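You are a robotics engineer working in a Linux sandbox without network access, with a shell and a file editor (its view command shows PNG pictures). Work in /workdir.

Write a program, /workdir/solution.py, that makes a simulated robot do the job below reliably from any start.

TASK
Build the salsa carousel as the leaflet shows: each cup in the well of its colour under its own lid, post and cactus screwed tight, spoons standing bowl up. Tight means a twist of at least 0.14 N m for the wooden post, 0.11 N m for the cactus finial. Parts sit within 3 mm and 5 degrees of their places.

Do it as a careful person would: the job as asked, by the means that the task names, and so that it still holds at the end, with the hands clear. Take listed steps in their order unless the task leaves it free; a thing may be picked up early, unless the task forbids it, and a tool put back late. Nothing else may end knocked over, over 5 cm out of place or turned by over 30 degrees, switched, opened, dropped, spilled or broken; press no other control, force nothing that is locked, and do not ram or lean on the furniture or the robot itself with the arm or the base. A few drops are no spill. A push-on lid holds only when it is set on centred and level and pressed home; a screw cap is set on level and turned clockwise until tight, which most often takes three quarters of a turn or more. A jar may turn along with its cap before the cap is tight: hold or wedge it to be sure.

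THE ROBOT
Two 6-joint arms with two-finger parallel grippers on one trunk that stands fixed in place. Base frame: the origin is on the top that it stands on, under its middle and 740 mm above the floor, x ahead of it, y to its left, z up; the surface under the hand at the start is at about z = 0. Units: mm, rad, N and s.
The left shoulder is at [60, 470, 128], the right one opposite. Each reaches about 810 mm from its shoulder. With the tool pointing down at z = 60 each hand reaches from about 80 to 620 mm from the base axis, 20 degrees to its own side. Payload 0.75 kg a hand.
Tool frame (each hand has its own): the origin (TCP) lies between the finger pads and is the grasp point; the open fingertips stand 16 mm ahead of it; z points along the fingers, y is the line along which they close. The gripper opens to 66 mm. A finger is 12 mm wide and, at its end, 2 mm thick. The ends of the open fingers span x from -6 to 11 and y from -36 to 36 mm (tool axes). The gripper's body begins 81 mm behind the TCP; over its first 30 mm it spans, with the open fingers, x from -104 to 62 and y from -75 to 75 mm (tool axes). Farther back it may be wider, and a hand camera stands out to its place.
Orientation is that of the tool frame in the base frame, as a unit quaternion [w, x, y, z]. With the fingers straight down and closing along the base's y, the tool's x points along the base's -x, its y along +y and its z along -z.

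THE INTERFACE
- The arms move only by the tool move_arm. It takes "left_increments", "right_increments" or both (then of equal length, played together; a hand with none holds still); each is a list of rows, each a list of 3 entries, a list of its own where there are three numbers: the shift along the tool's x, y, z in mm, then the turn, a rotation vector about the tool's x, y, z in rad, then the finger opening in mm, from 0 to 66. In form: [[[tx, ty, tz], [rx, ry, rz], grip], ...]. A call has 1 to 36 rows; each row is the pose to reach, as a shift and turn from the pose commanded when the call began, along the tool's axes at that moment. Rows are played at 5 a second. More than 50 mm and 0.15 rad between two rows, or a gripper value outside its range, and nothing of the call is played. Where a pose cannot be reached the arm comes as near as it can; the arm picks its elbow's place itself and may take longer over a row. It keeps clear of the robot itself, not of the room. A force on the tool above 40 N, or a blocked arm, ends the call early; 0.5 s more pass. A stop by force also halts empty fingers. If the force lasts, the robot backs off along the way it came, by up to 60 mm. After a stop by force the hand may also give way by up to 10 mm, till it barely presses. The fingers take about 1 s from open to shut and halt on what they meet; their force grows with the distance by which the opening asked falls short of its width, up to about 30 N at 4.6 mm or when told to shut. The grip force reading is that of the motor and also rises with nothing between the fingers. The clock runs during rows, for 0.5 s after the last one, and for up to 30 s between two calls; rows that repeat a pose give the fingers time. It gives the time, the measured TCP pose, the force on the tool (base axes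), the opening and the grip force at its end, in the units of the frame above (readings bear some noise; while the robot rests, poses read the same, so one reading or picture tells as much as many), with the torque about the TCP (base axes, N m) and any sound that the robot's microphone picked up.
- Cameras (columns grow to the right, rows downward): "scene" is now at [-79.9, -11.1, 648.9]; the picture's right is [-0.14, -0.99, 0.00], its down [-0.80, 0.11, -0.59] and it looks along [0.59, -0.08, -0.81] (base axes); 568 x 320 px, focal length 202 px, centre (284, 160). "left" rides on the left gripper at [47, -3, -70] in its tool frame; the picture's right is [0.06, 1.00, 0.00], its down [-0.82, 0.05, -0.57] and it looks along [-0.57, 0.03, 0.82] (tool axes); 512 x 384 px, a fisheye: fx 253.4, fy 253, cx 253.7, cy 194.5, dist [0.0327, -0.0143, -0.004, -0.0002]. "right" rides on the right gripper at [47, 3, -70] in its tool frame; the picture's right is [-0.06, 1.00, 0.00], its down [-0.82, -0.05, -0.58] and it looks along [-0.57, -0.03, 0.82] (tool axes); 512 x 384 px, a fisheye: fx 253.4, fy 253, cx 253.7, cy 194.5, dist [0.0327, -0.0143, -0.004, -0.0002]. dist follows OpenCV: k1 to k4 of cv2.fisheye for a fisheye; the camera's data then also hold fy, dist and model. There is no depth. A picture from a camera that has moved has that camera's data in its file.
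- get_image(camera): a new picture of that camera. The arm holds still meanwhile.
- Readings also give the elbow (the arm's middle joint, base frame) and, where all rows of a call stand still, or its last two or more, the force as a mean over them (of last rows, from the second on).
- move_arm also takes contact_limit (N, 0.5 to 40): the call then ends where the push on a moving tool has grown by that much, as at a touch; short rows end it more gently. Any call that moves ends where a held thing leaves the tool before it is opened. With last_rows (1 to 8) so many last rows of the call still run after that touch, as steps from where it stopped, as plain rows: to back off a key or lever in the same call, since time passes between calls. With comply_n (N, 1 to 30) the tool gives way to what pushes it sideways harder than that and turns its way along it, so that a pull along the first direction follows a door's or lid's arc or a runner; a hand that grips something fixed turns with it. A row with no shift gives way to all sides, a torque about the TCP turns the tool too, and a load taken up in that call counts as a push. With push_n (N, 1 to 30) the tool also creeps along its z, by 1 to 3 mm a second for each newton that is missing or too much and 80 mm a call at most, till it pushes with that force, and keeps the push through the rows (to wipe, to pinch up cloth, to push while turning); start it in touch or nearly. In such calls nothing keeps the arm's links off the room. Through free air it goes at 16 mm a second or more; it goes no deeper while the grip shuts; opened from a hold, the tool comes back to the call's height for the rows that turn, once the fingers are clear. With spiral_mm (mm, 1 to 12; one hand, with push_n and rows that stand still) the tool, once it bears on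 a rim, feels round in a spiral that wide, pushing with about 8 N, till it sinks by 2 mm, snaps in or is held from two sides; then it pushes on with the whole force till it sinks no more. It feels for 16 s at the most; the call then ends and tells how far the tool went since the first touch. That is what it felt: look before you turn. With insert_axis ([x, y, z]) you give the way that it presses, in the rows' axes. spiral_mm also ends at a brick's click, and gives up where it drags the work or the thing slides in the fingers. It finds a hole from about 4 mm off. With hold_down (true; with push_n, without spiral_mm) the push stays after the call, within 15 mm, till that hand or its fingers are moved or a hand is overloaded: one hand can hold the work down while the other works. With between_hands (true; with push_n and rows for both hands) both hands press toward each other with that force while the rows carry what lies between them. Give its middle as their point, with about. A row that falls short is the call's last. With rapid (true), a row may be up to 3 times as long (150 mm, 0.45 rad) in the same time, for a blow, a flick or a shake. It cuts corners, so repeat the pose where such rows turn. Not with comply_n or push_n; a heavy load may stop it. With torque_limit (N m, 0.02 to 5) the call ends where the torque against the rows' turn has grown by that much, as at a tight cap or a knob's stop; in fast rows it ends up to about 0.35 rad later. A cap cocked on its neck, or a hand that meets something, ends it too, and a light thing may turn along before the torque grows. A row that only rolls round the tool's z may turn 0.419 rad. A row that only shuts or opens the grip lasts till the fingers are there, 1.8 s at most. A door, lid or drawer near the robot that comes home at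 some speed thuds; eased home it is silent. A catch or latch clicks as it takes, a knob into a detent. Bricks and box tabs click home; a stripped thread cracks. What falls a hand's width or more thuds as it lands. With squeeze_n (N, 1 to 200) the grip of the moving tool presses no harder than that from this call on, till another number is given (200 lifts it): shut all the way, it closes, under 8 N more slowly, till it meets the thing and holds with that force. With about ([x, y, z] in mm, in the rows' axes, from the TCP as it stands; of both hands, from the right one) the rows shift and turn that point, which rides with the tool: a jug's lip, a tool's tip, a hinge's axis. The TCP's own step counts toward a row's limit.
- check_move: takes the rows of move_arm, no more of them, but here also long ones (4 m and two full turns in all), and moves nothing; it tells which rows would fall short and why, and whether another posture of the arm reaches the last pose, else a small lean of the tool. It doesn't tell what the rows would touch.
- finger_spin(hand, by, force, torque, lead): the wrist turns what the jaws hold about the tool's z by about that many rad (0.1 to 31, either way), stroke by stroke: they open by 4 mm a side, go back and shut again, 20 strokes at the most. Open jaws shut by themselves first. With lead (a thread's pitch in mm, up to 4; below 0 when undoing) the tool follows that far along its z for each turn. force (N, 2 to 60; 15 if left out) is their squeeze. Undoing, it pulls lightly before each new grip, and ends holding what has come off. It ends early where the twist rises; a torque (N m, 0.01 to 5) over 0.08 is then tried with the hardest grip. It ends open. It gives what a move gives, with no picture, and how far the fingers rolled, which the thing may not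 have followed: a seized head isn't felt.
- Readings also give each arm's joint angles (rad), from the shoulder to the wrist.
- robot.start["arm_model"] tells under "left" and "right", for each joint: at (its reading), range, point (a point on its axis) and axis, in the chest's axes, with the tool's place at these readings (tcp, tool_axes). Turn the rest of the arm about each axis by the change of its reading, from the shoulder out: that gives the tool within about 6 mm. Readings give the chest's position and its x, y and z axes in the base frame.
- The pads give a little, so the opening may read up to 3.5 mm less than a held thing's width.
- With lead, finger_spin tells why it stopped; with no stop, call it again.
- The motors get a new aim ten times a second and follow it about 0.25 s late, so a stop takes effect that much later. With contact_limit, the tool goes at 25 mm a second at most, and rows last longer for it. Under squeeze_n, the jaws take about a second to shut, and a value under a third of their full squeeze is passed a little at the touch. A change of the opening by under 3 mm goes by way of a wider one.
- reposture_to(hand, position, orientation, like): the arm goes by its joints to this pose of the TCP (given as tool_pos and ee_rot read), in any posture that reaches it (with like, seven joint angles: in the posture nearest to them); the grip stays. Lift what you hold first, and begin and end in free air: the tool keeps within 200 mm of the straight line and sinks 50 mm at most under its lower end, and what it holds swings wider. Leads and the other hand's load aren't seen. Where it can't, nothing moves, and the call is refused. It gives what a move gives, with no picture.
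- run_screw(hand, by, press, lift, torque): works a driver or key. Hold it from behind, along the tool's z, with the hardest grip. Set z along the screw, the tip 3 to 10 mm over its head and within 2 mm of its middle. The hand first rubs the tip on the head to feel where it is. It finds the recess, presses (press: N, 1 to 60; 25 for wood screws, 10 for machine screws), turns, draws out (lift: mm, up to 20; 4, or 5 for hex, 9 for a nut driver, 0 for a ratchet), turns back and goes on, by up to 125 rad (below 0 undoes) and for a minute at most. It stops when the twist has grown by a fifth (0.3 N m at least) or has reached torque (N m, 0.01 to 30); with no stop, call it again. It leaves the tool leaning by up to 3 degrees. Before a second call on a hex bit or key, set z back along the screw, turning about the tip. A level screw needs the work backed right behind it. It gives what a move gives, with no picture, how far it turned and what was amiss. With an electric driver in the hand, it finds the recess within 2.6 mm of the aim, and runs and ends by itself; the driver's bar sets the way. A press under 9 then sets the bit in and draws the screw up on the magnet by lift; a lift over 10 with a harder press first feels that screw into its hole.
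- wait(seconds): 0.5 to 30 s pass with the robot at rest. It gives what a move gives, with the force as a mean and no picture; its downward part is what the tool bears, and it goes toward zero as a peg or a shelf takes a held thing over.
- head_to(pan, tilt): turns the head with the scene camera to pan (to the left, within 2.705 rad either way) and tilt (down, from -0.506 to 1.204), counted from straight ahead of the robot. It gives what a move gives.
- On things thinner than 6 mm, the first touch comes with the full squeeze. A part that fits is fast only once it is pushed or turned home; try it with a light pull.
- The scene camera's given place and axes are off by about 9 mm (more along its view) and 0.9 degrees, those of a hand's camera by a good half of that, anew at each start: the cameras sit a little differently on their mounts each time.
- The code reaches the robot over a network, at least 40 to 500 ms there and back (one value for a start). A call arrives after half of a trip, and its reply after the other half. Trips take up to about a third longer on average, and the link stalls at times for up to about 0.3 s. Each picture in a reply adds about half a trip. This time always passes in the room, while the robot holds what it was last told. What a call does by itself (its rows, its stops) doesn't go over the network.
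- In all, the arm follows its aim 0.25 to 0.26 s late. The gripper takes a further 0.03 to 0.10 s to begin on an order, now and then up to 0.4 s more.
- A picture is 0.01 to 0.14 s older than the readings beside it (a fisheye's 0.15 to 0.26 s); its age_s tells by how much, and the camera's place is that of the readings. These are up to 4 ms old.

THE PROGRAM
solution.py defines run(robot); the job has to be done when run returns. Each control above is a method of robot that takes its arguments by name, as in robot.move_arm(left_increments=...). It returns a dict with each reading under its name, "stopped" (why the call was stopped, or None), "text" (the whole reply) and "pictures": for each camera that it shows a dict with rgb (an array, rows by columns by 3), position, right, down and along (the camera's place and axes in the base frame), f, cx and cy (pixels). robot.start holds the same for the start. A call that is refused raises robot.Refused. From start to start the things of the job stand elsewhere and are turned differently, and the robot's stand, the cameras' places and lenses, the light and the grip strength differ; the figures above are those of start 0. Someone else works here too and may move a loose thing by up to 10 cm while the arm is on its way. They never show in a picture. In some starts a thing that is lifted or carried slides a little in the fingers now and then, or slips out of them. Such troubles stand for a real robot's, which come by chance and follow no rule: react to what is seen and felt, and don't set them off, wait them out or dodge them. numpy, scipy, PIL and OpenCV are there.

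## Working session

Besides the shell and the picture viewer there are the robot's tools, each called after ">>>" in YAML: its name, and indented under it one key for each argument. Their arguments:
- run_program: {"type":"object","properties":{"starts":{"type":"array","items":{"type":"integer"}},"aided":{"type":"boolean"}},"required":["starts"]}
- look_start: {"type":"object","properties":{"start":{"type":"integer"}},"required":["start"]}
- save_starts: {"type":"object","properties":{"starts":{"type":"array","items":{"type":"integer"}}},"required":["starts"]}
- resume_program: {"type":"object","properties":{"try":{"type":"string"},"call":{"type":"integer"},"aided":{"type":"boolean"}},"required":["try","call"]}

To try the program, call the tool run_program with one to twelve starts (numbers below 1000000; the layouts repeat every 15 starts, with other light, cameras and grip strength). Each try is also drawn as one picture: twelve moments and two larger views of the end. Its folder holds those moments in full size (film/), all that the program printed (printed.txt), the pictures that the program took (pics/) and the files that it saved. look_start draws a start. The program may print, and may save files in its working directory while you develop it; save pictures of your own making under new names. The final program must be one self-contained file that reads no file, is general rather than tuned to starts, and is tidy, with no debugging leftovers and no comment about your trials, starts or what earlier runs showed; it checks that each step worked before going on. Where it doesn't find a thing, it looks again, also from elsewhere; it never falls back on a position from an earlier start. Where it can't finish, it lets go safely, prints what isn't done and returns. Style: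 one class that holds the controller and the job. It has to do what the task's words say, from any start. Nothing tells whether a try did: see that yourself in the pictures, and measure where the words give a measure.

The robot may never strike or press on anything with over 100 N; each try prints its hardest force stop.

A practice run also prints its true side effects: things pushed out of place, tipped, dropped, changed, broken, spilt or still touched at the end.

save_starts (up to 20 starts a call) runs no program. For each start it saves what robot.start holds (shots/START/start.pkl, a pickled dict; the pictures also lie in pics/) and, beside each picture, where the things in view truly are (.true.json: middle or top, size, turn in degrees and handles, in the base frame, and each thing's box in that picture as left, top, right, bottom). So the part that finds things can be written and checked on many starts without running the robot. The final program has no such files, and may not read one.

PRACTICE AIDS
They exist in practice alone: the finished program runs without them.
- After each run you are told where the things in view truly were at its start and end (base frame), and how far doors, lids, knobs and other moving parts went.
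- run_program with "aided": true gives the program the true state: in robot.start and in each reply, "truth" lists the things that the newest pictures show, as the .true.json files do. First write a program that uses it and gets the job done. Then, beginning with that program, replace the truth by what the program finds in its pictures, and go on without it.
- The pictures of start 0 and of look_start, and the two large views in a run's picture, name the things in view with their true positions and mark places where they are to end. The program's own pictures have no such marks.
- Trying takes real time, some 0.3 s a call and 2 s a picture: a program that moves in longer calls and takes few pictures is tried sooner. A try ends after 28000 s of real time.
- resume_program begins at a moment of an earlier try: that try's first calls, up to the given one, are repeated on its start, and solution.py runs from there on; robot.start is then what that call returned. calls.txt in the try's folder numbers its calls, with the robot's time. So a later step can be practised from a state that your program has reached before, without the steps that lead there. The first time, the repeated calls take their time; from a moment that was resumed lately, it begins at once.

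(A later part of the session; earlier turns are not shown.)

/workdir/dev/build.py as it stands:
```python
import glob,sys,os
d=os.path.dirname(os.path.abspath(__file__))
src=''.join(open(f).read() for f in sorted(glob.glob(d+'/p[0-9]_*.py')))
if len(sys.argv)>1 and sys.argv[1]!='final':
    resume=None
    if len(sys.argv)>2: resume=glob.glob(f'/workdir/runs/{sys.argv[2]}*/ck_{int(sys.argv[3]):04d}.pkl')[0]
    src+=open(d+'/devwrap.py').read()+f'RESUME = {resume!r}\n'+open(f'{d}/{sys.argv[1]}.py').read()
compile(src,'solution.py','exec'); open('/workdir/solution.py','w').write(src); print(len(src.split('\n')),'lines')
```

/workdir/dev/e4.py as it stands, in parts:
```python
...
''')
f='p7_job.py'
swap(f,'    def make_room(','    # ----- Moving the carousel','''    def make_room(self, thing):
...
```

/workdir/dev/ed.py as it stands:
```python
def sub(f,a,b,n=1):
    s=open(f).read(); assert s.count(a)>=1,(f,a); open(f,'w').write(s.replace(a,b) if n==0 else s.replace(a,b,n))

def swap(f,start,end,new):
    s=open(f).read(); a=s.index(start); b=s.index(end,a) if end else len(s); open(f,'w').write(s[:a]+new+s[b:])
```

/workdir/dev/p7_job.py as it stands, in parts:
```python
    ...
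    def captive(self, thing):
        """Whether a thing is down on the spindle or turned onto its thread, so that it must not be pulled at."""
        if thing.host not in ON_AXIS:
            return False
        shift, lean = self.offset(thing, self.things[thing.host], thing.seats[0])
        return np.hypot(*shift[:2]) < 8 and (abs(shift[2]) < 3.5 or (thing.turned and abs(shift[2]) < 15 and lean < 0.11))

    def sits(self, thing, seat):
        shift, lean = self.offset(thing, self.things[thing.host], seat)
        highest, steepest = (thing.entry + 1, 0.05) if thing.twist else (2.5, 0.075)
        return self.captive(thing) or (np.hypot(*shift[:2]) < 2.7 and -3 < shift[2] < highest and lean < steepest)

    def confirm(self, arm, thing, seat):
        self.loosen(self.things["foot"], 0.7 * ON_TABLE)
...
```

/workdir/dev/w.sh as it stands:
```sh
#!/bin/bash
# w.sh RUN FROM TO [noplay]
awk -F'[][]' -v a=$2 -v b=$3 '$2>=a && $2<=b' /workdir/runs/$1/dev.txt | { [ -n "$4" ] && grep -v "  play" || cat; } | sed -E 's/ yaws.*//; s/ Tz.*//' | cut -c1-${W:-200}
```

>>> run_program:
  starts: [32,33,40,41]
  aided: true

```text
start 32: the program ran to its end; ended at 1714 s after 675 calls; force stops 0; side effects: none; picture: runs/017_start32/film.png
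truly, at the start (base frame, mm): carousel foot middle [260.0, 58.0, 39.0], turned -175.0 degrees; glide ring middle [427.0, 167.0, 4.0], turned 9.0 degrees; brass collar middle [364.0, 461.0, 4.0], turned -101.0 degrees; wooden turntable middle [245.0, 272.0, 17.0], turned 85.0 degrees; red salsa cup middle [117.0, -318.0, 23.0], turned 85.0 degrees; red cup lid middle [313.0, -311.0, 14.0], turned -122.0 degrees; yellow salsa cup middle [209.0, -178.0, 23.0], turned -19.0 degrees; yellow cup lid middle [46.0, -141.0, 14.0], turned 80.0 degrees; blue salsa cup middle [343.0, -454.0, 23.0], turned 13.0 degrees; blue cup lid middle [433.0, -30.0, 14.0], turned -167.0 degrees; green salsa cup middle [210.0, -338.0, 23.0], turned 33.0 degrees; green cup lid middle [111.0, 39.0, 14.0], turned 3.0 degrees; salsa spoon middle [435.0, -118.0, 66.0], turned -96.0 degrees; salsa spoon middle [430.0, -168.0, 66.0], turned -96.0 degrees; salsa spoon middle [424.0, -218.0, 66.0], turned -96.0 degrees; salsa spoon middle [419.0, -268.0, 66.0], turned -96.0 degrees
truly, at the end (base frame, mm): brass collar middle [260.0, 59.0, 60.0], turned -163.0 degrees; wooden turntable middle [260.0, 59.0, 39.0], turned 73.0 degrees; red salsa cup middle [320.0, 90.0, 55.0], turned -53.0 degrees; red cup lid middle [320.0, 91.0, 86.0], turned -154.0 degrees; yellow salsa cup middle [229.0, 119.0, 55.0], turned -20.0 degrees; yellow cup lid middle [230.0, 119.0, 86.0], turned 93.0 degrees; blue salsa cup middle [201.0, 27.0, 55.0], turned 87.0 degrees; blue cup lid middle [201.0, 27.0, 86.0], turned 160.0 degrees; green salsa cup middle [290.0, -1.0, 55.0], turned 120.0 degrees; green cup lid middle [290.0, -1.0, 86.0], turned 31.0 degrees; salsa spoon middle [286.0, 141.0, 90.0], turned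 163.0 degrees; salsa spoon middle [342.0, 33.0, 90.0], turned -107.0 degrees; salsa spoon middle [178.0, 84.0, 90.0], turned -106.0 degrees; salsa spoon middle [234.0, -24.0, 90.0], turned 164.0 degrees; wooden post middle [260.0, 59.0, 107.0], turned -19.0 degrees; cactus finial middle [260.0, 59.0, 171.0], turned 6.0 degrees
The carousel is built.

start 33: the program ran to its end; ended at 2285 s after 786 calls; force stops 0; side effects: none; picture: runs/017_start33/film.png
truly, at the start (base frame, mm): carousel foot middle [180.0, 29.0, 39.0], turned -80.0 degrees; glide ring middle [308.0, 205.0, 4.0], turned 100.0 degrees; brass collar middle [233.0, 362.0, 4.0], turned -147.0 degrees; wooden turntable middle [42.0, 251.0, 17.0], turned -82.0 degrees; red salsa cup middle [468.0, -318.0, 23.0], turned 94.0 degrees; red cup lid middle [252.0, -200.0, 14.0], turned 72.0 degrees; yellow salsa cup middle [316.0, -93.0, 23.0], turned -4.0 degrees; yellow cup lid middle [201.0, -306.0, 14.0], turned 65.0 degrees; blue salsa cup middle [91.0, -110.0, 23.0], turned 130.0 degrees; blue cup lid middle [322.0, 11.0, 14.0], turned 38.0 degrees; green salsa cup middle [240.0, -434.0, 23.0], turned 7.0 degrees; green cup lid middle [95.0, -330.0, 14.0], turned 151.0 degrees; salsa spoon middle [395.0, -122.0, 66.0], turned -91.0 degrees; salsa spoon middle [395.0, -172.0, 66.0], turned -91.0 degrees; salsa spoon middle [394.0, -222.0, 66.0], turned -91.0 degrees; salsa spoon middle [393.0, -272.0, 66.0], turned -91.0 degrees
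truly, at the end (base frame, mm): brass collar middle [179.0, 30.0, 60.0], turned 173.0 degrees; wooden turntable middle [179.0, 30.0, 39.0], turned -74.0 degrees; red salsa cup middle [147.0, -29.0, 55.0], turned -159.0 degrees; red cup lid middle [148.0, -28.0, 86.0], turned 74.0 degrees; yellow salsa cup middle [237.0, -2.0, 55.0], turned -139.0 degrees; yellow cup lid middle [237.0, -1.0, 86.0], turned 52.0 degrees; blue salsa cup middle [211.0, 89.0, 55.0], turned 116.0 degrees; blue cup lid middle [211.0, 89.0, 86.0], turned -6.0 degrees; green salsa cup middle [119.0, 62.0, 55.0], turned 98.0 degrees; green cup lid middle [119.0, 61.0, 86.0], turned 63.0 degrees; salsa spoon middle [155.0, 113.0, 90.0], turned -165.0 degrees; salsa spoon middle [262.0, 54.0, 90.0], turned -73.0 degrees; salsa spoon middle [96.0, 6.0, 90.0], turned -77.0 degrees; salsa spoon middle [203.0, -53.0, 90.0], turned -165.0 degrees; wooden post middle [179.0, 30.0, 107.0], turned 63.0 degrees; cactus finial middle [179.0, 30.0, 171.0], turned -6.0 degrees
Setback: the first spoon does not sit in its place.
Setback: the fourth spoon does not sit in its place.
The carousel is built.

start 40: the program ran to its end; ended at 2363 s after 786 calls; force stops 0; side effects: none; picture: runs/017_start40/film.png
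truly, at the start (base frame, mm): carousel foot middle [283.0, -44.0, 39.0], turned -87.0 degrees; glide ring middle [460.0, -31.0, 4.0], turned 175.0 degrees; brass collar middle [396.0, 481.0, 4.0], turned 61.0 degrees; wooden turntable middle [168.0, 191.0, 17.0], turned -24.0 degrees; red salsa cup middle [310.0, -323.0, 23.0], turned -159.0 degrees; red cup lid middle [350.0, -521.0, 14.0], turned 106.0 degrees; yellow salsa cup middle [24.0, -203.0, 23.0], turned 118.0 degrees; yellow cup lid middle [189.0, -556.0, 14.0], turned -82.0 degrees; blue salsa cup middle [146.0, -232.0, 23.0], turned -77.0 degrees; blue cup lid middle [98.0, -4.0, 14.0], turned -107.0 degrees; green salsa cup middle [425.0, -114.0, 23.0], turned -59.0 degrees; green cup lid middle [563.0, -389.0, 14.0], turned -56.0 degrees; salsa spoon middle [427.0, -228.0, 66.0], turned -101.0 degrees; salsa spoon middle [417.0, -277.0, 66.0], turned -101.0 degrees; salsa spoon middle [407.0, -326.0, 66.0], turned -101.0 degrees; salsa spoon middle [397.0, -375.0, 66.0], turned -101.0 degrees
truly, at the end (base frame, mm): brass collar middle [283.0, -43.0, 60.0], turned -66.0 degrees; wooden turntable middle [284.0, -43.0, 39.0], turned -91.0 degrees; red salsa cup middle [236.0, -90.0, 55.0], turned 35.0 degrees; red cup lid middle [237.0, -90.0, 86.0], turned 120.0 degrees; yellow salsa cup middle [332.0, -90.0, 55.0], turned 28.0 degrees; yellow cup lid middle [332.0, -90.0, 86.0], turned -142.0 degrees; blue salsa cup middle [332.0, 4.0, 55.0], turned -153.0 degrees; blue cup lid middle [331.0, 4.0, 86.0], turned 132.0 degrees; green salsa cup middle [236.0, 4.0, 55.0], turned -74.0 degrees; green cup lid middle [237.0, 4.0, 86.0], turned -56.0 degrees; salsa spoon middle [370.0, -44.0,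 90.0], turned -91.0 degrees; salsa spoon middle [284.0, 43.0, 90.0], turned 179.0 degrees; salsa spoon middle [283.0, -129.0, 90.0], turned 178.0 degrees; salsa spoon middle [198.0, -43.0, 90.0], turned 88.0 degrees; wooden post middle [284.0, -44.0, 107.0], turned 2.0 degrees; cactus finial middle [284.0, -44.0, 171.0], turned 106.0 degrees
Setback: the fingers did not close on the cactus.
The carousel is built.

start 41: the program ran to its end; ended at 2003 s after 748 calls; force stops 0; side effects: none; picture: runs/017_start41/film.png
truly, at the start (base frame, mm): carousel foot middle [380.0, 68.0, 39.0], turned 173.0 degrees; glide ring middle [554.0, 389.0, 4.0], turned 133.0 degrees; brass collar middle [332.0, 408.0, 4.0], turned 55.0 degrees; wooden turntable middle [184.0, 269.0, 17.0], turned -88.0 degrees; red salsa cup middle [219.0, -216.0, 23.0], turned 13.0 degrees; red cup lid middle [19.0, -96.0, 14.0], turned 166.0 degrees; yellow salsa cup middle [112.0, 65.0, 23.0], turned 78.0 degrees; yellow cup lid middle [423.0, -420.0, 14.0], turned 144.0 degrees; blue salsa cup middle [317.0, -175.0, 23.0], turned -48.0 degrees; blue cup lid middle [237.0, -74.0, 14.0], turned -104.0 degrees; green salsa cup middle [96.0, -312.0, 23.0], turned -80.0 degrees; green cup lid middle [286.0, -346.0, 14.0], turned 150.0 degrees; salsa spoon middle [424.0, -99.0, 66.0], turned -97.0 degrees; salsa spoon middle [418.0, -149.0, 66.0], turned -97.0 degrees; salsa spoon middle [412.0, -199.0, 66.0], turned -97.0 degrees; salsa spoon middle [407.0, -248.0, 66.0], turned -97.0 degrees
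truly, at the end (base frame, mm): brass collar middle [381.0, 67.0, 60.0], turned -115.0 degrees; wooden turntable middle [381.0, 67.0, 39.0], turned 147.0 degrees; red salsa cup middle [366.0, 132.0, 55.0], turned -125.0 degrees; red cup lid middle [366.0, 131.0, 86.0], turned 43.0 degrees; yellow salsa cup middle [315.0, 53.0, 55.0], turned 5.0 degrees; yellow cup lid middle [316.0, 52.0, 86.0], turned 52.0 degrees; blue salsa cup middle [396.0, 2.0, 55.0], turned -152.0 degrees; blue cup lid middle [396.0, 3.0, 86.0], turned 152.0 degrees; green salsa cup middle [447.0, 82.0, 55.0], turned -3.0 degrees; green cup lid middle [447.0, 83.0, 86.0], turned -31.0 degrees; salsa spoon middle [453.0, 20.0, 90.0], turned -124.0 degrees; salsa spoon middle [334.0, -5.0, 90.0], turned 147.0 degrees; salsa spoon middle [427.0, 140.0, 90.0], turned 146.0 degrees; salsa spoon middle [309.0, 114.0, 90.0], turned 56.0 degrees; wooden post middle [380.0, 67.0, 107.0], turned -12.0 degrees; cactus finial middle [380.0, 67.0, 171.0], turned 38.0 degrees
The carousel is built.
```

View /workdir/runs/017_start33/film.png

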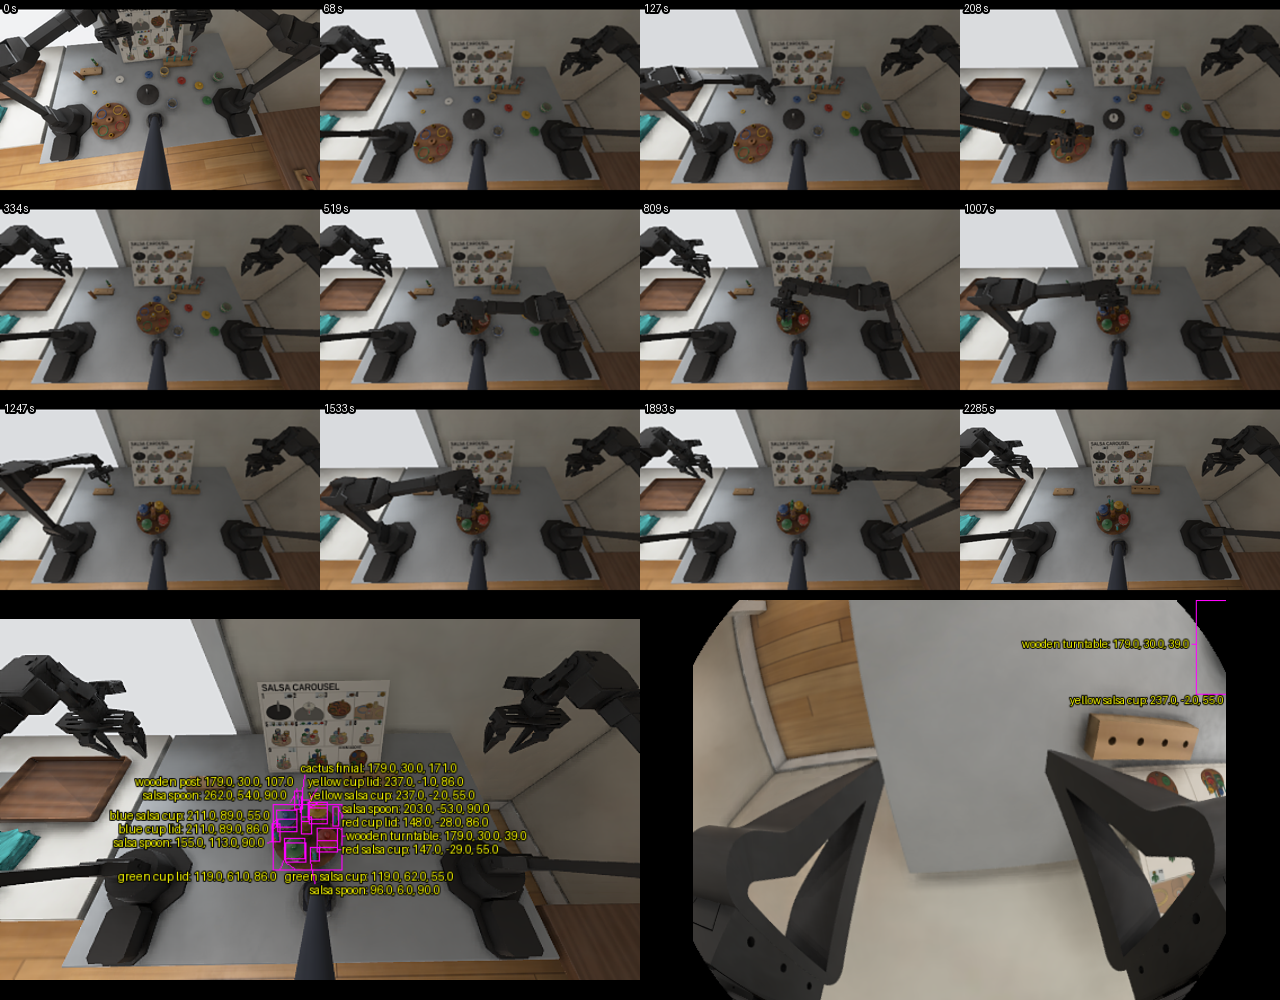

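```bash
cd /workdir/dev; for r in 017_start32 017_start33 017_start40 017_start41; do echo == $r; grep -E "SETBACK|LOSE|INSPECT|REFUSED|TEXT" ../runs/$r/dev.txt | cut -c1-200 | head -20; grep -E "STROKE" ../runs/$r/dev.txt | awk '{printf "%s%s ", $3, substr($4,1,1)}'; echo; grep -E "SETTLE (post|cactus)" ../runs/$r/dev.txt | awk '{printf "%s ", $0}' | sed -E 's/\[[0-9]+\] SETTLE //g' | cut -c1-900; echo; done
```

```text
== 017_start32
[382] TEXT move_arm stopped in row 18 (left hand): the torque grew by the amount asked; the commanded pose is now the measured one ['stopped in row 18 (left hand): the torque grew by the amount asked;
[548] TEXT move_arm stopped in row 7 (left hand): the torque grew by the amount asked; the commanded pose is now the measured one ['stopped in row 7 (left hand): the torque grew by the amount asked; t
[653] INSPECT
180F 180F 180F 180F 180F 180F 180F 180T 15F 180F 181F 181F 181F 181F 180F 181F 181F 180F 181F 181F 181F 182T 
post [-0.3  0.4  9.6] 0.4 post [-0.2 -0.   7.3] 0.1 post [-0.  -0.   6.7] 0.0 post [ 0.  -0.   5.8] 0.0 post [ 0.  -0.   5.1] 0.0 post [ 0.1 -0.   3.8] 0.0 post [ 0.1 -0.   3.3] 0.0 post [ 0.1 -0.   2.7] 0.0 post [ 0.1 -0.   2.2] 0.0 post [ 0.1 -0.   1.5] 0.0 cactus [0.3 0.2 5.3] 0.2 cactus [ 0.1 -0.   4.9] 0.0 cactus [0.  0.  4.8] 0.0 cactus [ 0.  -0.   4.5] 0.0 cactus [ 0.  -0.   4.2] 0.0 cactus [ 0.  -0.   3.9] 0.0 cactus [ 0.  -0.   3.4] 0.0 cactus [ 0.  -0.   2.9] 0.0 cactus [ 0.  -0.   2.3] 0.0 cactus [-0.  -0.   1.8] 0.0 cactus [ 0.  -0.   1.2] 0.0 cactus [ 0.  -0.   0.8] 0.0 cactus [ 0.  -0.   0.2] 0.0 cactus [ 0.  -0.  -0.2] 0.0 cactus [ 0.  -0.  -0.8] 0.0 cactus [-0.  -0.  -1.2] 0.1 

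== 017_start33
[414] TEXT move_arm stopped in row 4 (left hand): the torque grew by the amount asked; the commanded pose is now the measured one ['stopped in row 4 (left hand): the torque grew by the amount asked; t
[624] SETBACK RuntimeError('the first spoon does not sit in its place') confirm < fit < advance < logged
[735] SETBACK RuntimeError('the fourth spoon does not sit in its place') confirm < fit < advance < logged
[758] INSPECT
180F 180F 180F 180F 180F 180F 180F 180F 180T 120F 180F 181F 180F 180F 181F 181F 181F 180F 180F 181F 180F 181T 
post [-0.2  0.6  9.6] 0.3 post [-0.1 -0.   7.1] 0.1 post [0.  0.  6.5] 0.1 post [0.1 0.  5.7] 0.0 post [0.1 0.  4.8] 0.0 post [0.1 0.  4.7] 0.0 post [0.1 0.  4.4] 0.0 post [0.1 0.  3.3] 0.0 post [0.1 0.  2.3] 0.0 post [0.1 0.  1.6] 0.0 post [0.1 0.  1.4] 0.0 cactus [-0.  -0.3  5.4] 0.2 cactus [ 0.1 -0.   4.4] 0.1 cactus [ 0.1 -0.   4.9] 0.1 cactus [ 0.  -0.   5.3] 0.0 cactus [-0.  -0.   5.2] 0.0 cactus [-0.  -0.   5.3] 0.0 cactus [-0.  -0.   5.1] 0.0 cactus [-0.  -0.   4.8] 0.0 cactus [-0.   0.   4.5] 0.0 cactus [-0.   0.   4.1] 0.0 cactus [-0.   0.   3.9] 0.0 cactus [-0.  -0.   3.4] 0.0 cactus [-0.   0.   3.1] 0.0 cactus [-0.   0.   2.8] 0.0 cactus [-0.  -0.   1.8] 0.1 

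== 017_start40
[432] TEXT move_arm stopped in row 18 (right hand): the torque grew by the amount asked; the commanded pose is now the measured one ['stopped in row 18 (right hand): the torque grew by the amount aske
[583] SETBACK RuntimeError('the fingers did not close on the cactus') close_on < tighten < advance < logged
[758] INSPECT
180F 180F 180F 180F 180F 180F 180F 180T 135F 181F 180F 181F 180F 181F 181F 180F 181F 180F 45F 181F 180T 
post [ 0.3 -0.2  9.5] 0.4 post [ 0.2 -0.2  6.9] 0.0 post [ 0.1 -0.1  6.5] 0.0 post [ 0.  -0.1  5.9] 0.0 post [-0.  -0.   5.2] 0.0 post [-0.  -0.   4.6] 0.0 post [-0.1  0.   4. ] 0.0 post [-0.1  0.   3.3] 0.0 post [-0.1  0.   2.7] 0.0 post [-0.1  0.   1.5] 0.0 cactus [-0.1 -1.4  4.4] 0.9 cactus [-0.1 -0.1  5.7] 0.0 cactus [-0.1 -0.   5.5] 0.0 cactus [-0.  -0.   5.2] 0.0 cactus [-0.   0.   4.7] 0.0 cactus [-0.   0.   4.3] 0.0 cactus [0.  0.  3.7] 0.0 cactus [0.  0.  3.2] 0.0 cactus [0.  0.  2.5] 0.0 cactus [0.  0.  1.9] 0.0 cactus [0.  0.  1.3] 0.0 cactus [0.  0.  0.8] 0.0 cactus [ 0.  -0.   0.4] 0.0 cactus [ 0.  -0.   0.2] 0.0 cactus [ 0.  -0.  -0.2] 0.0 cactus [ 0.  -0.  -0.4] 0.1 

== 017_start41
[33] LOSE post
[716] INSPECT
180F 180F 180F 180F 180F 180F 180F 180T 90F 180F 180F 181F 181F 181F 181F 181F 181F 180F 181F 181F 181T 
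post [-0.5  0.2  9.1] 0.5 post [-0.2 -0.1  6.2] 0.0 post [-0.1 -0.1  5.5] 0.0 post [ 0.  -0.   4.7] 0.0 post [0.1 0.  4. ] 0.0 post [0.1 0.  3.3] 0.0 post [0.1 0.  2.6] 0.0 post [0.1 0.  2. ] 0.0 post [0.1 0.  1.4] 0.0 post [0.1 0.  0.6] 0.0 cactus [ 0.5 -0.6  4.1] 0.4 cactus [0.2 0.1 4.3] 0.1 cactus [0.1 0.1 4.5] 0.0 cactus [0.1 0.  4.5] 0.0 cactus [0.  0.  4.3] 0.0 cactus [ 0.  -0.   3.9] 0.0 cactus [ 0.  -0.   3.6] 0.0 cactus [ 0.  -0.   3.1] 0.0 cactus [ 0.  -0.   2.7] 0.0 cactus [ 0.  -0.   2.2] 0.0 cactus [-0.  -0.   1.7] 0.0 cactus [-0.  -0.   1.3] 0.0 cactus [-0.  -0.   0.8] 0.0 cactus [-0.  -0.   0.2] 0.0 cactus [-0. -0. -0.] 0.0 
```

```bash
cd /workdir/dev; W=260 ./w.sh 017_start33 610 634 | cut -c1-260; echo; W=260 ./w.sh 017_start33 726 745 noplay
```

```text
[610]   play r 28 at [205.8 -54.6 145.8] miss [ 3.4 -2.1  3.6 -0.1 -0.6 -0.2] w 9.8 F [-0.5 -0.2  3.4]
[611] look right ['first spoon', 'turntable'] True first spoon:0.93/1.4/1.4 turntable:0.78/0.8/0.3 post:0.54/0.7/0.4 red lid:0.98/0.6/0.7 red cup:0.75/0.4/0.6 fourth spoon:1.00/1.1/0.4 yellow cup:0.76/0.9/0.5 yellow lid:1.00/0.8/0.1 green cup:0.75/0.2/0.0 gree
[612]   play r 6 at [200.3 -53.  132.4] miss [-1.7  0.2  0.5 -0.1  0.1  0.2] w 9.8 F [-1.6  0.1  2.5]
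[613] look right ['first spoon'] True first spoon:0.96/0.4/0.2 turntable:0.75/0.7/0.3 rack:1.00/0.8/1.0 post:0.53/0.2/0.4 red lid:0.91/0.4/0.7 red cup:0.71/0.2/0.7 fourth spoon:1.00/0.8/0.2 yellow cup:0.76/0.7/0.5 green cup:0.68/0.4/0.1 green lid:0.89/0.4/0.3 
[614]   play r 5 at [202.8 -54.4 122.6] miss [ 0.8 -1.3 -0.2 -0.1 -0.2 -0.3] w 9.8 F [1.  1.3 3.5]
[615]   play r 10 at [201.8 -52.1 122.2] miss [-0.2  1.  -0.6  0.2  0.2 -0.1] w 9.8 F [-0.1  0.7  4.2]
[616]   play r 12 at [203.1 -53.3 122.9] miss [ 1.  -0.2  0.1 -0.  -0.1  0.1] w 9.8 F [0.  0.  4.1]
[617]   play r 12 at [199.6 -53.7 122.3] miss [-2.5 -0.5 -0.5  0.4  0.2  0.4] w 9.8 F [0.3 0.2 4.4]
[618]   play r 6 at [203.2 -52.1 113.3] miss [ 1.2  1.   1.  -0.1 -0.1  0. ] w 9.8 F [-0.2  1.4  4.4]
[619]   play r 6 at [203.4 -52.1 103.1] miss [ 1.3  1.   0.8 -0.1 -0.  -0.2] w 9.8 F [0.2 0.8 4.2]
[620]   play r 5 at [203.7 -51.5  94.5] miss [ 1.7  1.6  0.8 -0.2 -0.2 -0.1] w 9.8 F [-0.9 -0.8  5.1]
[620] LOWERED first spoon [ 1.9  1.4 -1.2] 0.3
[621]   play r 2 at [205.1 -51.3  94.5] miss [ 1.4  0.3 -0.1  0.2 -0.2 -0.4] w 9.8 F [-0.1 -3.4  2.5]
[622]   play r 0 at [204.6 -51.2  94.4] miss [-0.4  0.1 -0.  -0.2  0.2 -0. ] w 20.5 F [-0.2  0.6  0. ]
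[623]   play r 9 at [187.7 -82.  143. ] miss [ 1.4  0.1  0.6 -0.  -0.1  0. ] w 20.5 F [ 2.   8.7 -2.6]
[624] look right ['first spoon'] True turntable:0.83/0.4/1.1 first spoon:0.98/1.6/0.5 red cup:0.79/0.2/0.5 red lid:0.73/0.4/0.5 yellow cup:0.82/0.3/0.3 green cup:0.92/0.2/0.0 green lid:0.85/0.8/0.1 collar:0.50/0.4/0.3 FAIL:post 
[624] SITS first spoon False [ 2.2  2.3 -1.6] 0.6
[624] SETBACK RuntimeError('the first spoon does not sit in its place') confirm < fit < advance < logged
[624] SITS first spoon False [ 2.2  2.3 -1.6] 0.6
[624] SITS first spoon False [ 2.2  2.3 -1.6] 0.6
[624] SITS first spoon False [ 2.2  2.3 -1.6] 0.6
[624] PLAN first spoon ('right', 5.1, 36) cpu 1.2
[625]   play r 8 at [195.5 -84.3 143.7] miss [-1.2  0.3  0.7 -0.1  0.  -0.1] w 30.9 F [-0.6  0.6  4.7]
[626] look right ['first spoon'] True turntable:0.77/0.5/0.1 first spoon:0.98/0.8/0.3 rack:1.00/0.5/0.9 fourth spoon:1.00/0.6/0.2 red cup:0.77/0.7/0.3 red lid:0.93/0.2/0.4 yellow cup:0.85/0.5/0.3 cactus:0.83/1.8/0.6 green cup:0.82/0.3/0.4 green lid:1.00/0.1/0.
[627]   play r 5 at [203.2 -64.5 116.1] miss [ 0.6 -0.3  2.1  0.  -0.4 -0.2] w 30.9 F [-2.3 -6.5  1.1]
[628] look right ['first spoon'] True turntable:0.76/0.1/0.2 first spoon:0.95/0.8/0.4 rack:1.00/0.4/0.7 red cup:0.68/0.5/0.3 red lid:0.89/0.5/0.2 yellow cup:0.81/0.5/0.4 cactus:0.76/1.0/0.4 green cup:0.94/0.2/0.3 FAIL: 
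[629]   play r 11 at [207.3 -50.5  94. ] miss [ 1.2  0.4 -1.   0.   0.2  0.3] w 30.9 F [-2.3 -6.5  1.1]
[630]   play r 10 at [204.6 -51.7  94.1] miss [-1.5 -0.8 -0.9 -0.1  0.2  0.1] w 30.9 F [-1.7 -0.2  4.5]
[631]   play r 13 at [206.2 -50.2  94.2] miss [ 0.1  0.7 -0.8 -0.2  0.   0. ] w 30.9 F [-0.6 -0.7  3.8]
[632] look right ['first spoon'] True first spoon:0.93/0.4/0.2 turntable:0.73/0.2/0.3 rack:1.00/0.3/0.5 red cup:0.69/0.5/0.8 red lid:1.00/0.3/0.4 yellow cup:0.77/0.2/0.2 cactus:0.87/1.0/1.1 green cup:0.92/0.3/0.1 blue lid:0.95/1.0/0.1 FAIL: 
[633]   play r 0 at [207.2 -49.6  93.9] miss [ 1.1  0.3 -0.5  0.3 -0.1 -0.5] w 9.6 F [0.8 2.5 2.5]
[634]   play r 8 at [206.3 -49.9 125. ] miss [-0.9 -0.3  1.1 -0.  -0.1  0.5] w 9.6 F [ 0.1  1.7 -6.7]

[731] LOWERED fourth spoon [-1.6 -2.1  1.2] 0.4
[735] look left ['fourth spoon'] True turntable:0.73/0.2/0.4 fourth spoon:0.98/2.7/1.1 third spoon:1.00/0.7/0.2 blue cup:0.75/0.2/0.5 blue lid:1.00/0.7/0.5 green cup:0.70/0.1/0.1 yellow cup:0.82/0.6/0.3 yellow lid:1.00/0.2/0.2 FAIL:collar 
[735] SITS fourth spoon False [-1.9 -2.  -1.5] 1.3
[735] SETBACK RuntimeError('the fourth spoon does not sit in its place') confirm < fit < advance < logged
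[735] SITS fourth spoon False [-1.9 -2.  -1.5] 1.3
[735] SITS fourth spoon False [-1.9 -2.  -1.5] 1.3
[735] SITS fourth spoon False [-1.9 -2.  -1.5] 1.3
[735] PLAN fourth spoon ('left', 5.6, 36) cpu 1.1
[737] look left ['fourth spoon'] True turntable:0.76/0.3/0.0 fourth spoon:1.00/1.7/0.5 third spoon:0.94/0.1/0.1 post:0.71/0.3/0.2 blue cup:0.84/0.2/0.2 blue lid:0.82/0.6/0.2 green cup:0.64/0.3/0.3 green lid:0.93/0.6/0.1 cactus:0.80/0.1/0.5 red cup:0.93/0.3/0.3
[739] look left ['fourth spoon'] True fourth spoon:0.98/1.1/0.7 turntable:0.75/0.2/0.2 blue cup:0.87/0.4/0.5 cactus:0.95/0.4/0.7 red cup:0.86/0.2/0.1 collar:0.56/0.3/0.1 FAIL:green cup,post 
[743] look left ['fourth spoon'] True fourth spoon:0.92/0.5/0.5 turntable:0.79/0.2/0.2 blue cup:0.69/0.8/0.1 post:0.50/1.0/0.3 cactus:0.87/0.5/0.5 red cup:0.85/0.2/0.1 collar:0.54/0.2/0.1 FAIL:green lid,green cup 
```

```bash
cd /workdir/dev; W=230 ./w.sh 017_start40 570 600; echo; W=230 ./w.sh 017_start41 25 42 noplay
```

```text
[570]   play r 0 at [279.6 -46.4 173.3] miss [-1.  -1.   1.1 -0.3  0.2  0. ] w 14.5 F [ -4.7 -10.5  -0.7]
[571]   play r 20 at [280.7 -46.  173. ] miss [ 1.5  0.1 -0.3  0.1 -0.   0.2] w 14.5 F [3.4 6.4 4.5]
[572]   play r 20 at [281.5 -47.2 173.1] miss [ 2.  -1.5 -0.2 -0.1  0.  -0.1] w 14.5 F [3.  3.4 3.9]
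[572] STROKE 180 False
[573]   play r 2 at [281.6 -47.2 173. ] miss [ 0.  -0.  -0.1  0.  -0.  -0. ] w 14.5 F [3.2 5.4 5.4]
[574]   play r 0 at [282.1 -47.1 173. ] miss [ 0.6  0.1 -0.   0.1  0.   0.1] w 62.1 F [-0.3  0.8  1.6]
[575] look right ['cactus', 'turntable'] True turntable:0.63/0.5/0.2 cactus:0.85/1.8/0.8 post:0.81/0.7/1.0 blue lid:1.00/0.4/0.1 green lid:1.00/0.5/0.2 green cup:1.00/0.4/0.3 yellow cup:0.57/0.1/0.1 yellow lid:1.00/0.4/0.1 red cup
[575] SITS cactus True [0.  0.  0.8] 0.0
[575] SETTLE cactus [0.  0.  0.8] 0.0
[577]   play r 13 at [282.6 -47.  173.8] miss [ 0.4  0.8  0.8  0.2 -0.1 -0.2] w 62.1 F [1.9 2.5 2.2]
[578]   play r 8 at [278.1 -46.1 174.5] miss [-1.5 -0.   1.2 -0.1  0.1  0.3] w 62.1 F [2.1 5.  0.7]
[579]   play r 10 at [280.6 -47.1 168.3] miss [ 1.  -1.1 -5.  -0.2 -0.1 -0. ] w 62.1 F [ 7.3 15.   3.8]
[580]   play r 14 at [279.3 -45.3 177.6] miss [-0.3  0.8  4.3  0.3  0.1 -0.1] w 62.1 F [ 5.3 10.   2.6]
[581]   play r 11 at [280.4 -45.4 169.5] miss [ 0.7  0.6 -3.9 -0.2 -0.1  0.1] w 62.1 F [ 7.7 15.2  2.9]
[582]   play r 0 at [279.8 -45.7 167.8] miss [-0.6 -0.3 -1.6 -0.1  0.2  0. ] w 62.1 F [-0.7 -1.3 -2.2]
[583]   play r 0 at [279.2 -46.1 168. ] miss [-0.6 -0.4  0.2 -0.2 -0.   0.1] w 20.8 F [ 1.4  3.2 -0.1]
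[583] SETBACK RuntimeError('the fingers did not close on the cactus') close_on < tighten < advance < logged
[584]   play r 0 at [279.5 -46.3 168.1] miss [ 0.3 -0.1  0.1 -0.  -0.1  0. ] w 25.8 F [0.9 3.4 0.3]
[585]   play r 9 at [240.  -15.  189.4] miss [ 0.5  1.1  1.6  0.5 -0.1 -0. ] w 25.8 F [ -4.1 -11.9  -4.2]
[585] SITS cactus True [0.  0.  0.8] 0.0
[585] PLAN cactus ('right', 2.0, 0) cpu 1.2
[586]   play r 11 at [271.4   2.2 190.5] miss [-1.1 -1.3 -2.7 -0.4  0.5  0.1] w 61.7 F [ 9.3 21.5  6.6]
[587] look right ['cactus'] True turntable:0.70/0.9/0.0 cactus:0.92/0.7/0.4 blue lid:1.00/0.3/0.5 green lid:1.00/0.5/0.2 blue cup:1.00/0.1/0.1 yellow lid:1.00/0.4/0.1 yellow cup:0.79/0.3/0.2 FAIL: 
[588]   play r 4 at [279.6 -24.5 185.8] miss [ 2.4 -0.1  2.6 -0.1 -0.1 -0.3] w 61.7 F [ 8.3 17.9  5.3]
[589] look right ['cactus'] True turntable:0.61/0.8/0.2 cactus:0.87/1.4/0.3 green lid:1.00/0.4/0.1 green cup:0.91/0.2/0.1 yellow lid:1.00/0.2/0.0 yellow cup:0.88/0.2/0.2 blue lid:1.00/0.4/0.1 collar:0.75/0.3/0.0 FAIL:post 
[590]   play r 11 at [278.3 -44.7 173.3] miss [-2.   1.7  0.3  0.1 -0.2  0.2] w 61.7 F [ 7.4 15.   3.5]
[591]   play r 10 at [281.7 -47.2 172.7] miss [ 1.5 -0.8 -0.2  0.1 -0.1 -0.1] w 61.7 F [1.  2.1 3.5]
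[592]   play r 12 at [279.8 -46.2 174.3] miss [-0.4  0.2  1.3  0.   0.1 -0.3] w 61.7 F [ 6.9 12.8  2.9]
[593]   play r 12 at [281.6 -46.9 171.7] miss [ 1.4 -0.5 -1.2  0.2 -0.2  0.3] w 61.7 F [ 6.  11.4  1.9]
[594] look right ['cactus'] True turntable:0.64/0.6/0.3 cactus:0.84/0.9/0.5 post:0.55/1.1/1.5!14 red lid:1.00/0.8/0.2 green lid:1.00/0.3/0.3 green cup:0.70/0.4/0.3 yellow lid:1.00/0.1/0.0 yellow cup:0.57/0.2/0.2 collar:0.62/0.5/0.
[594] SITS cactus True [ 0.  -0.   0.4] 0.0
[594] SETTLE cactus [ 0.  -0.   0.4] 0.0
[595]   play r 10 at [281.6 -47.  172.5] miss [-0.2 -0.7  0.8  0.2 -0.1 -0. ] w 61.7 F [ 8.2 12.8  2.7]
[596]   play r 0 at [281.2 -47.3 175.3] miss [-0.5 -0.2  2.8 -0.1  0.1  0. ] w 61.7 F [-4.5 -9.1 -4.6]
[597]   play r 0 at [281.  -46.8 175.4] miss [-0.2  0.5  0.1  0.1  0.  -0. ] w 14.5 F [1.4 2.6 3.7]
[598]   play r 6 at [281.  -47.1 175.2] miss [-0.2 -0.2 -0.1 -0.2  0.1  0.1] w 14.5 F [ -5.6 -11.9  -0.1]
[599]   play r 6 at [281.1 -47.1 175.2] miss [-0.2 -0.2 -0.2 -0.2  0.1  0.1] w 14.5 F [1.1 1.8 2.7]
[599] STROKE 45 False
[600]   play r 2 at [281.1 -47.1 175.3] miss [-0.   0.   0.1  0.   0.  -0. ] w 14.5 F [1.1 1.2 2.3]

[26] look right ['green cup'] True green cup:0.97/4.5/0.3 FAIL:  green cup err [-2.3 -3.2 -0. ] tilt 0/0.0
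[29] look left ['cactus'] True peg block:1.00/1.3/0.3 cactus:0.90/2.5/3.5 ring:0.78/1.6/0.3 collar:0.90/1.2/0.1 FAIL:post 
[31] look left ['post'] False peg block:1.00/1.3/0.3 FAIL:post 
[33] look left ['post'] False peg block:1.00/1.7/0.5 FAIL:post 
[33] LOSE post
[33] search left post True [407.3 554.2   0. ] 1.0
[35] look left ['post'] True peg block:1.00/0.8/0.4 post:0.96/0.7/0.2 cactus:0.98/0.8/0.6 FAIL: 
[35] PLAN ring ('left', 1.8, 0) cpu 1.2
[37] look left ['ring'] True peg block:0.91/2.9/1.5 ring:0.82/1.9/0.4 post:0.91/1.5/0.7 collar:1.00/1.7/0.3 FAIL:  ring err [-2.  -1.1 -0. ] tilt 0/0.0
[39] look left ['ring'] True peg block:1.00/1.7/0.2 ring:0.82/0.2/0.2 post:0.89/0.6/0.3 FAIL:  ring err [-2.  -1.1 -0. ] tilt 0/0.0
[41] look left ['ring'] True peg block:0.98/0.6/0.3 ring:0.87/0.5/0.2 post:0.74/0.2/0.2 FAIL:  ring err [-2.1 -1.  -0. ] tilt 0/0.0
```

```bash
cd /workdir/dev; cat > _e.py <<'EOF'
from ed import *
sub('p7_job.py','''        highest, steepest = (thing.entry + 1, 0.05) if thing.twist else (2.5, 0.075)
        return self.captive(thing) or (np.hypot(*shift[:2]) < 2.7 and -3 < shift[2] < highest and lean < steepest)
''','''        highest, steepest = (thing.entry + 1, 0.05) if thing.twist else (2.5, 0.075)
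        widest = 5 if thing in self.spoons else 2.7  # This far down, a spoon can only be inside its socket.
        return self.captive(thing) or (np.hypot(*shift[:2]) < widest and -3 < shift[2] < highest and lean < steepest)
''')
EOF
python3 _e.py; python3 build.py s2
```

```text
2046 lines
```

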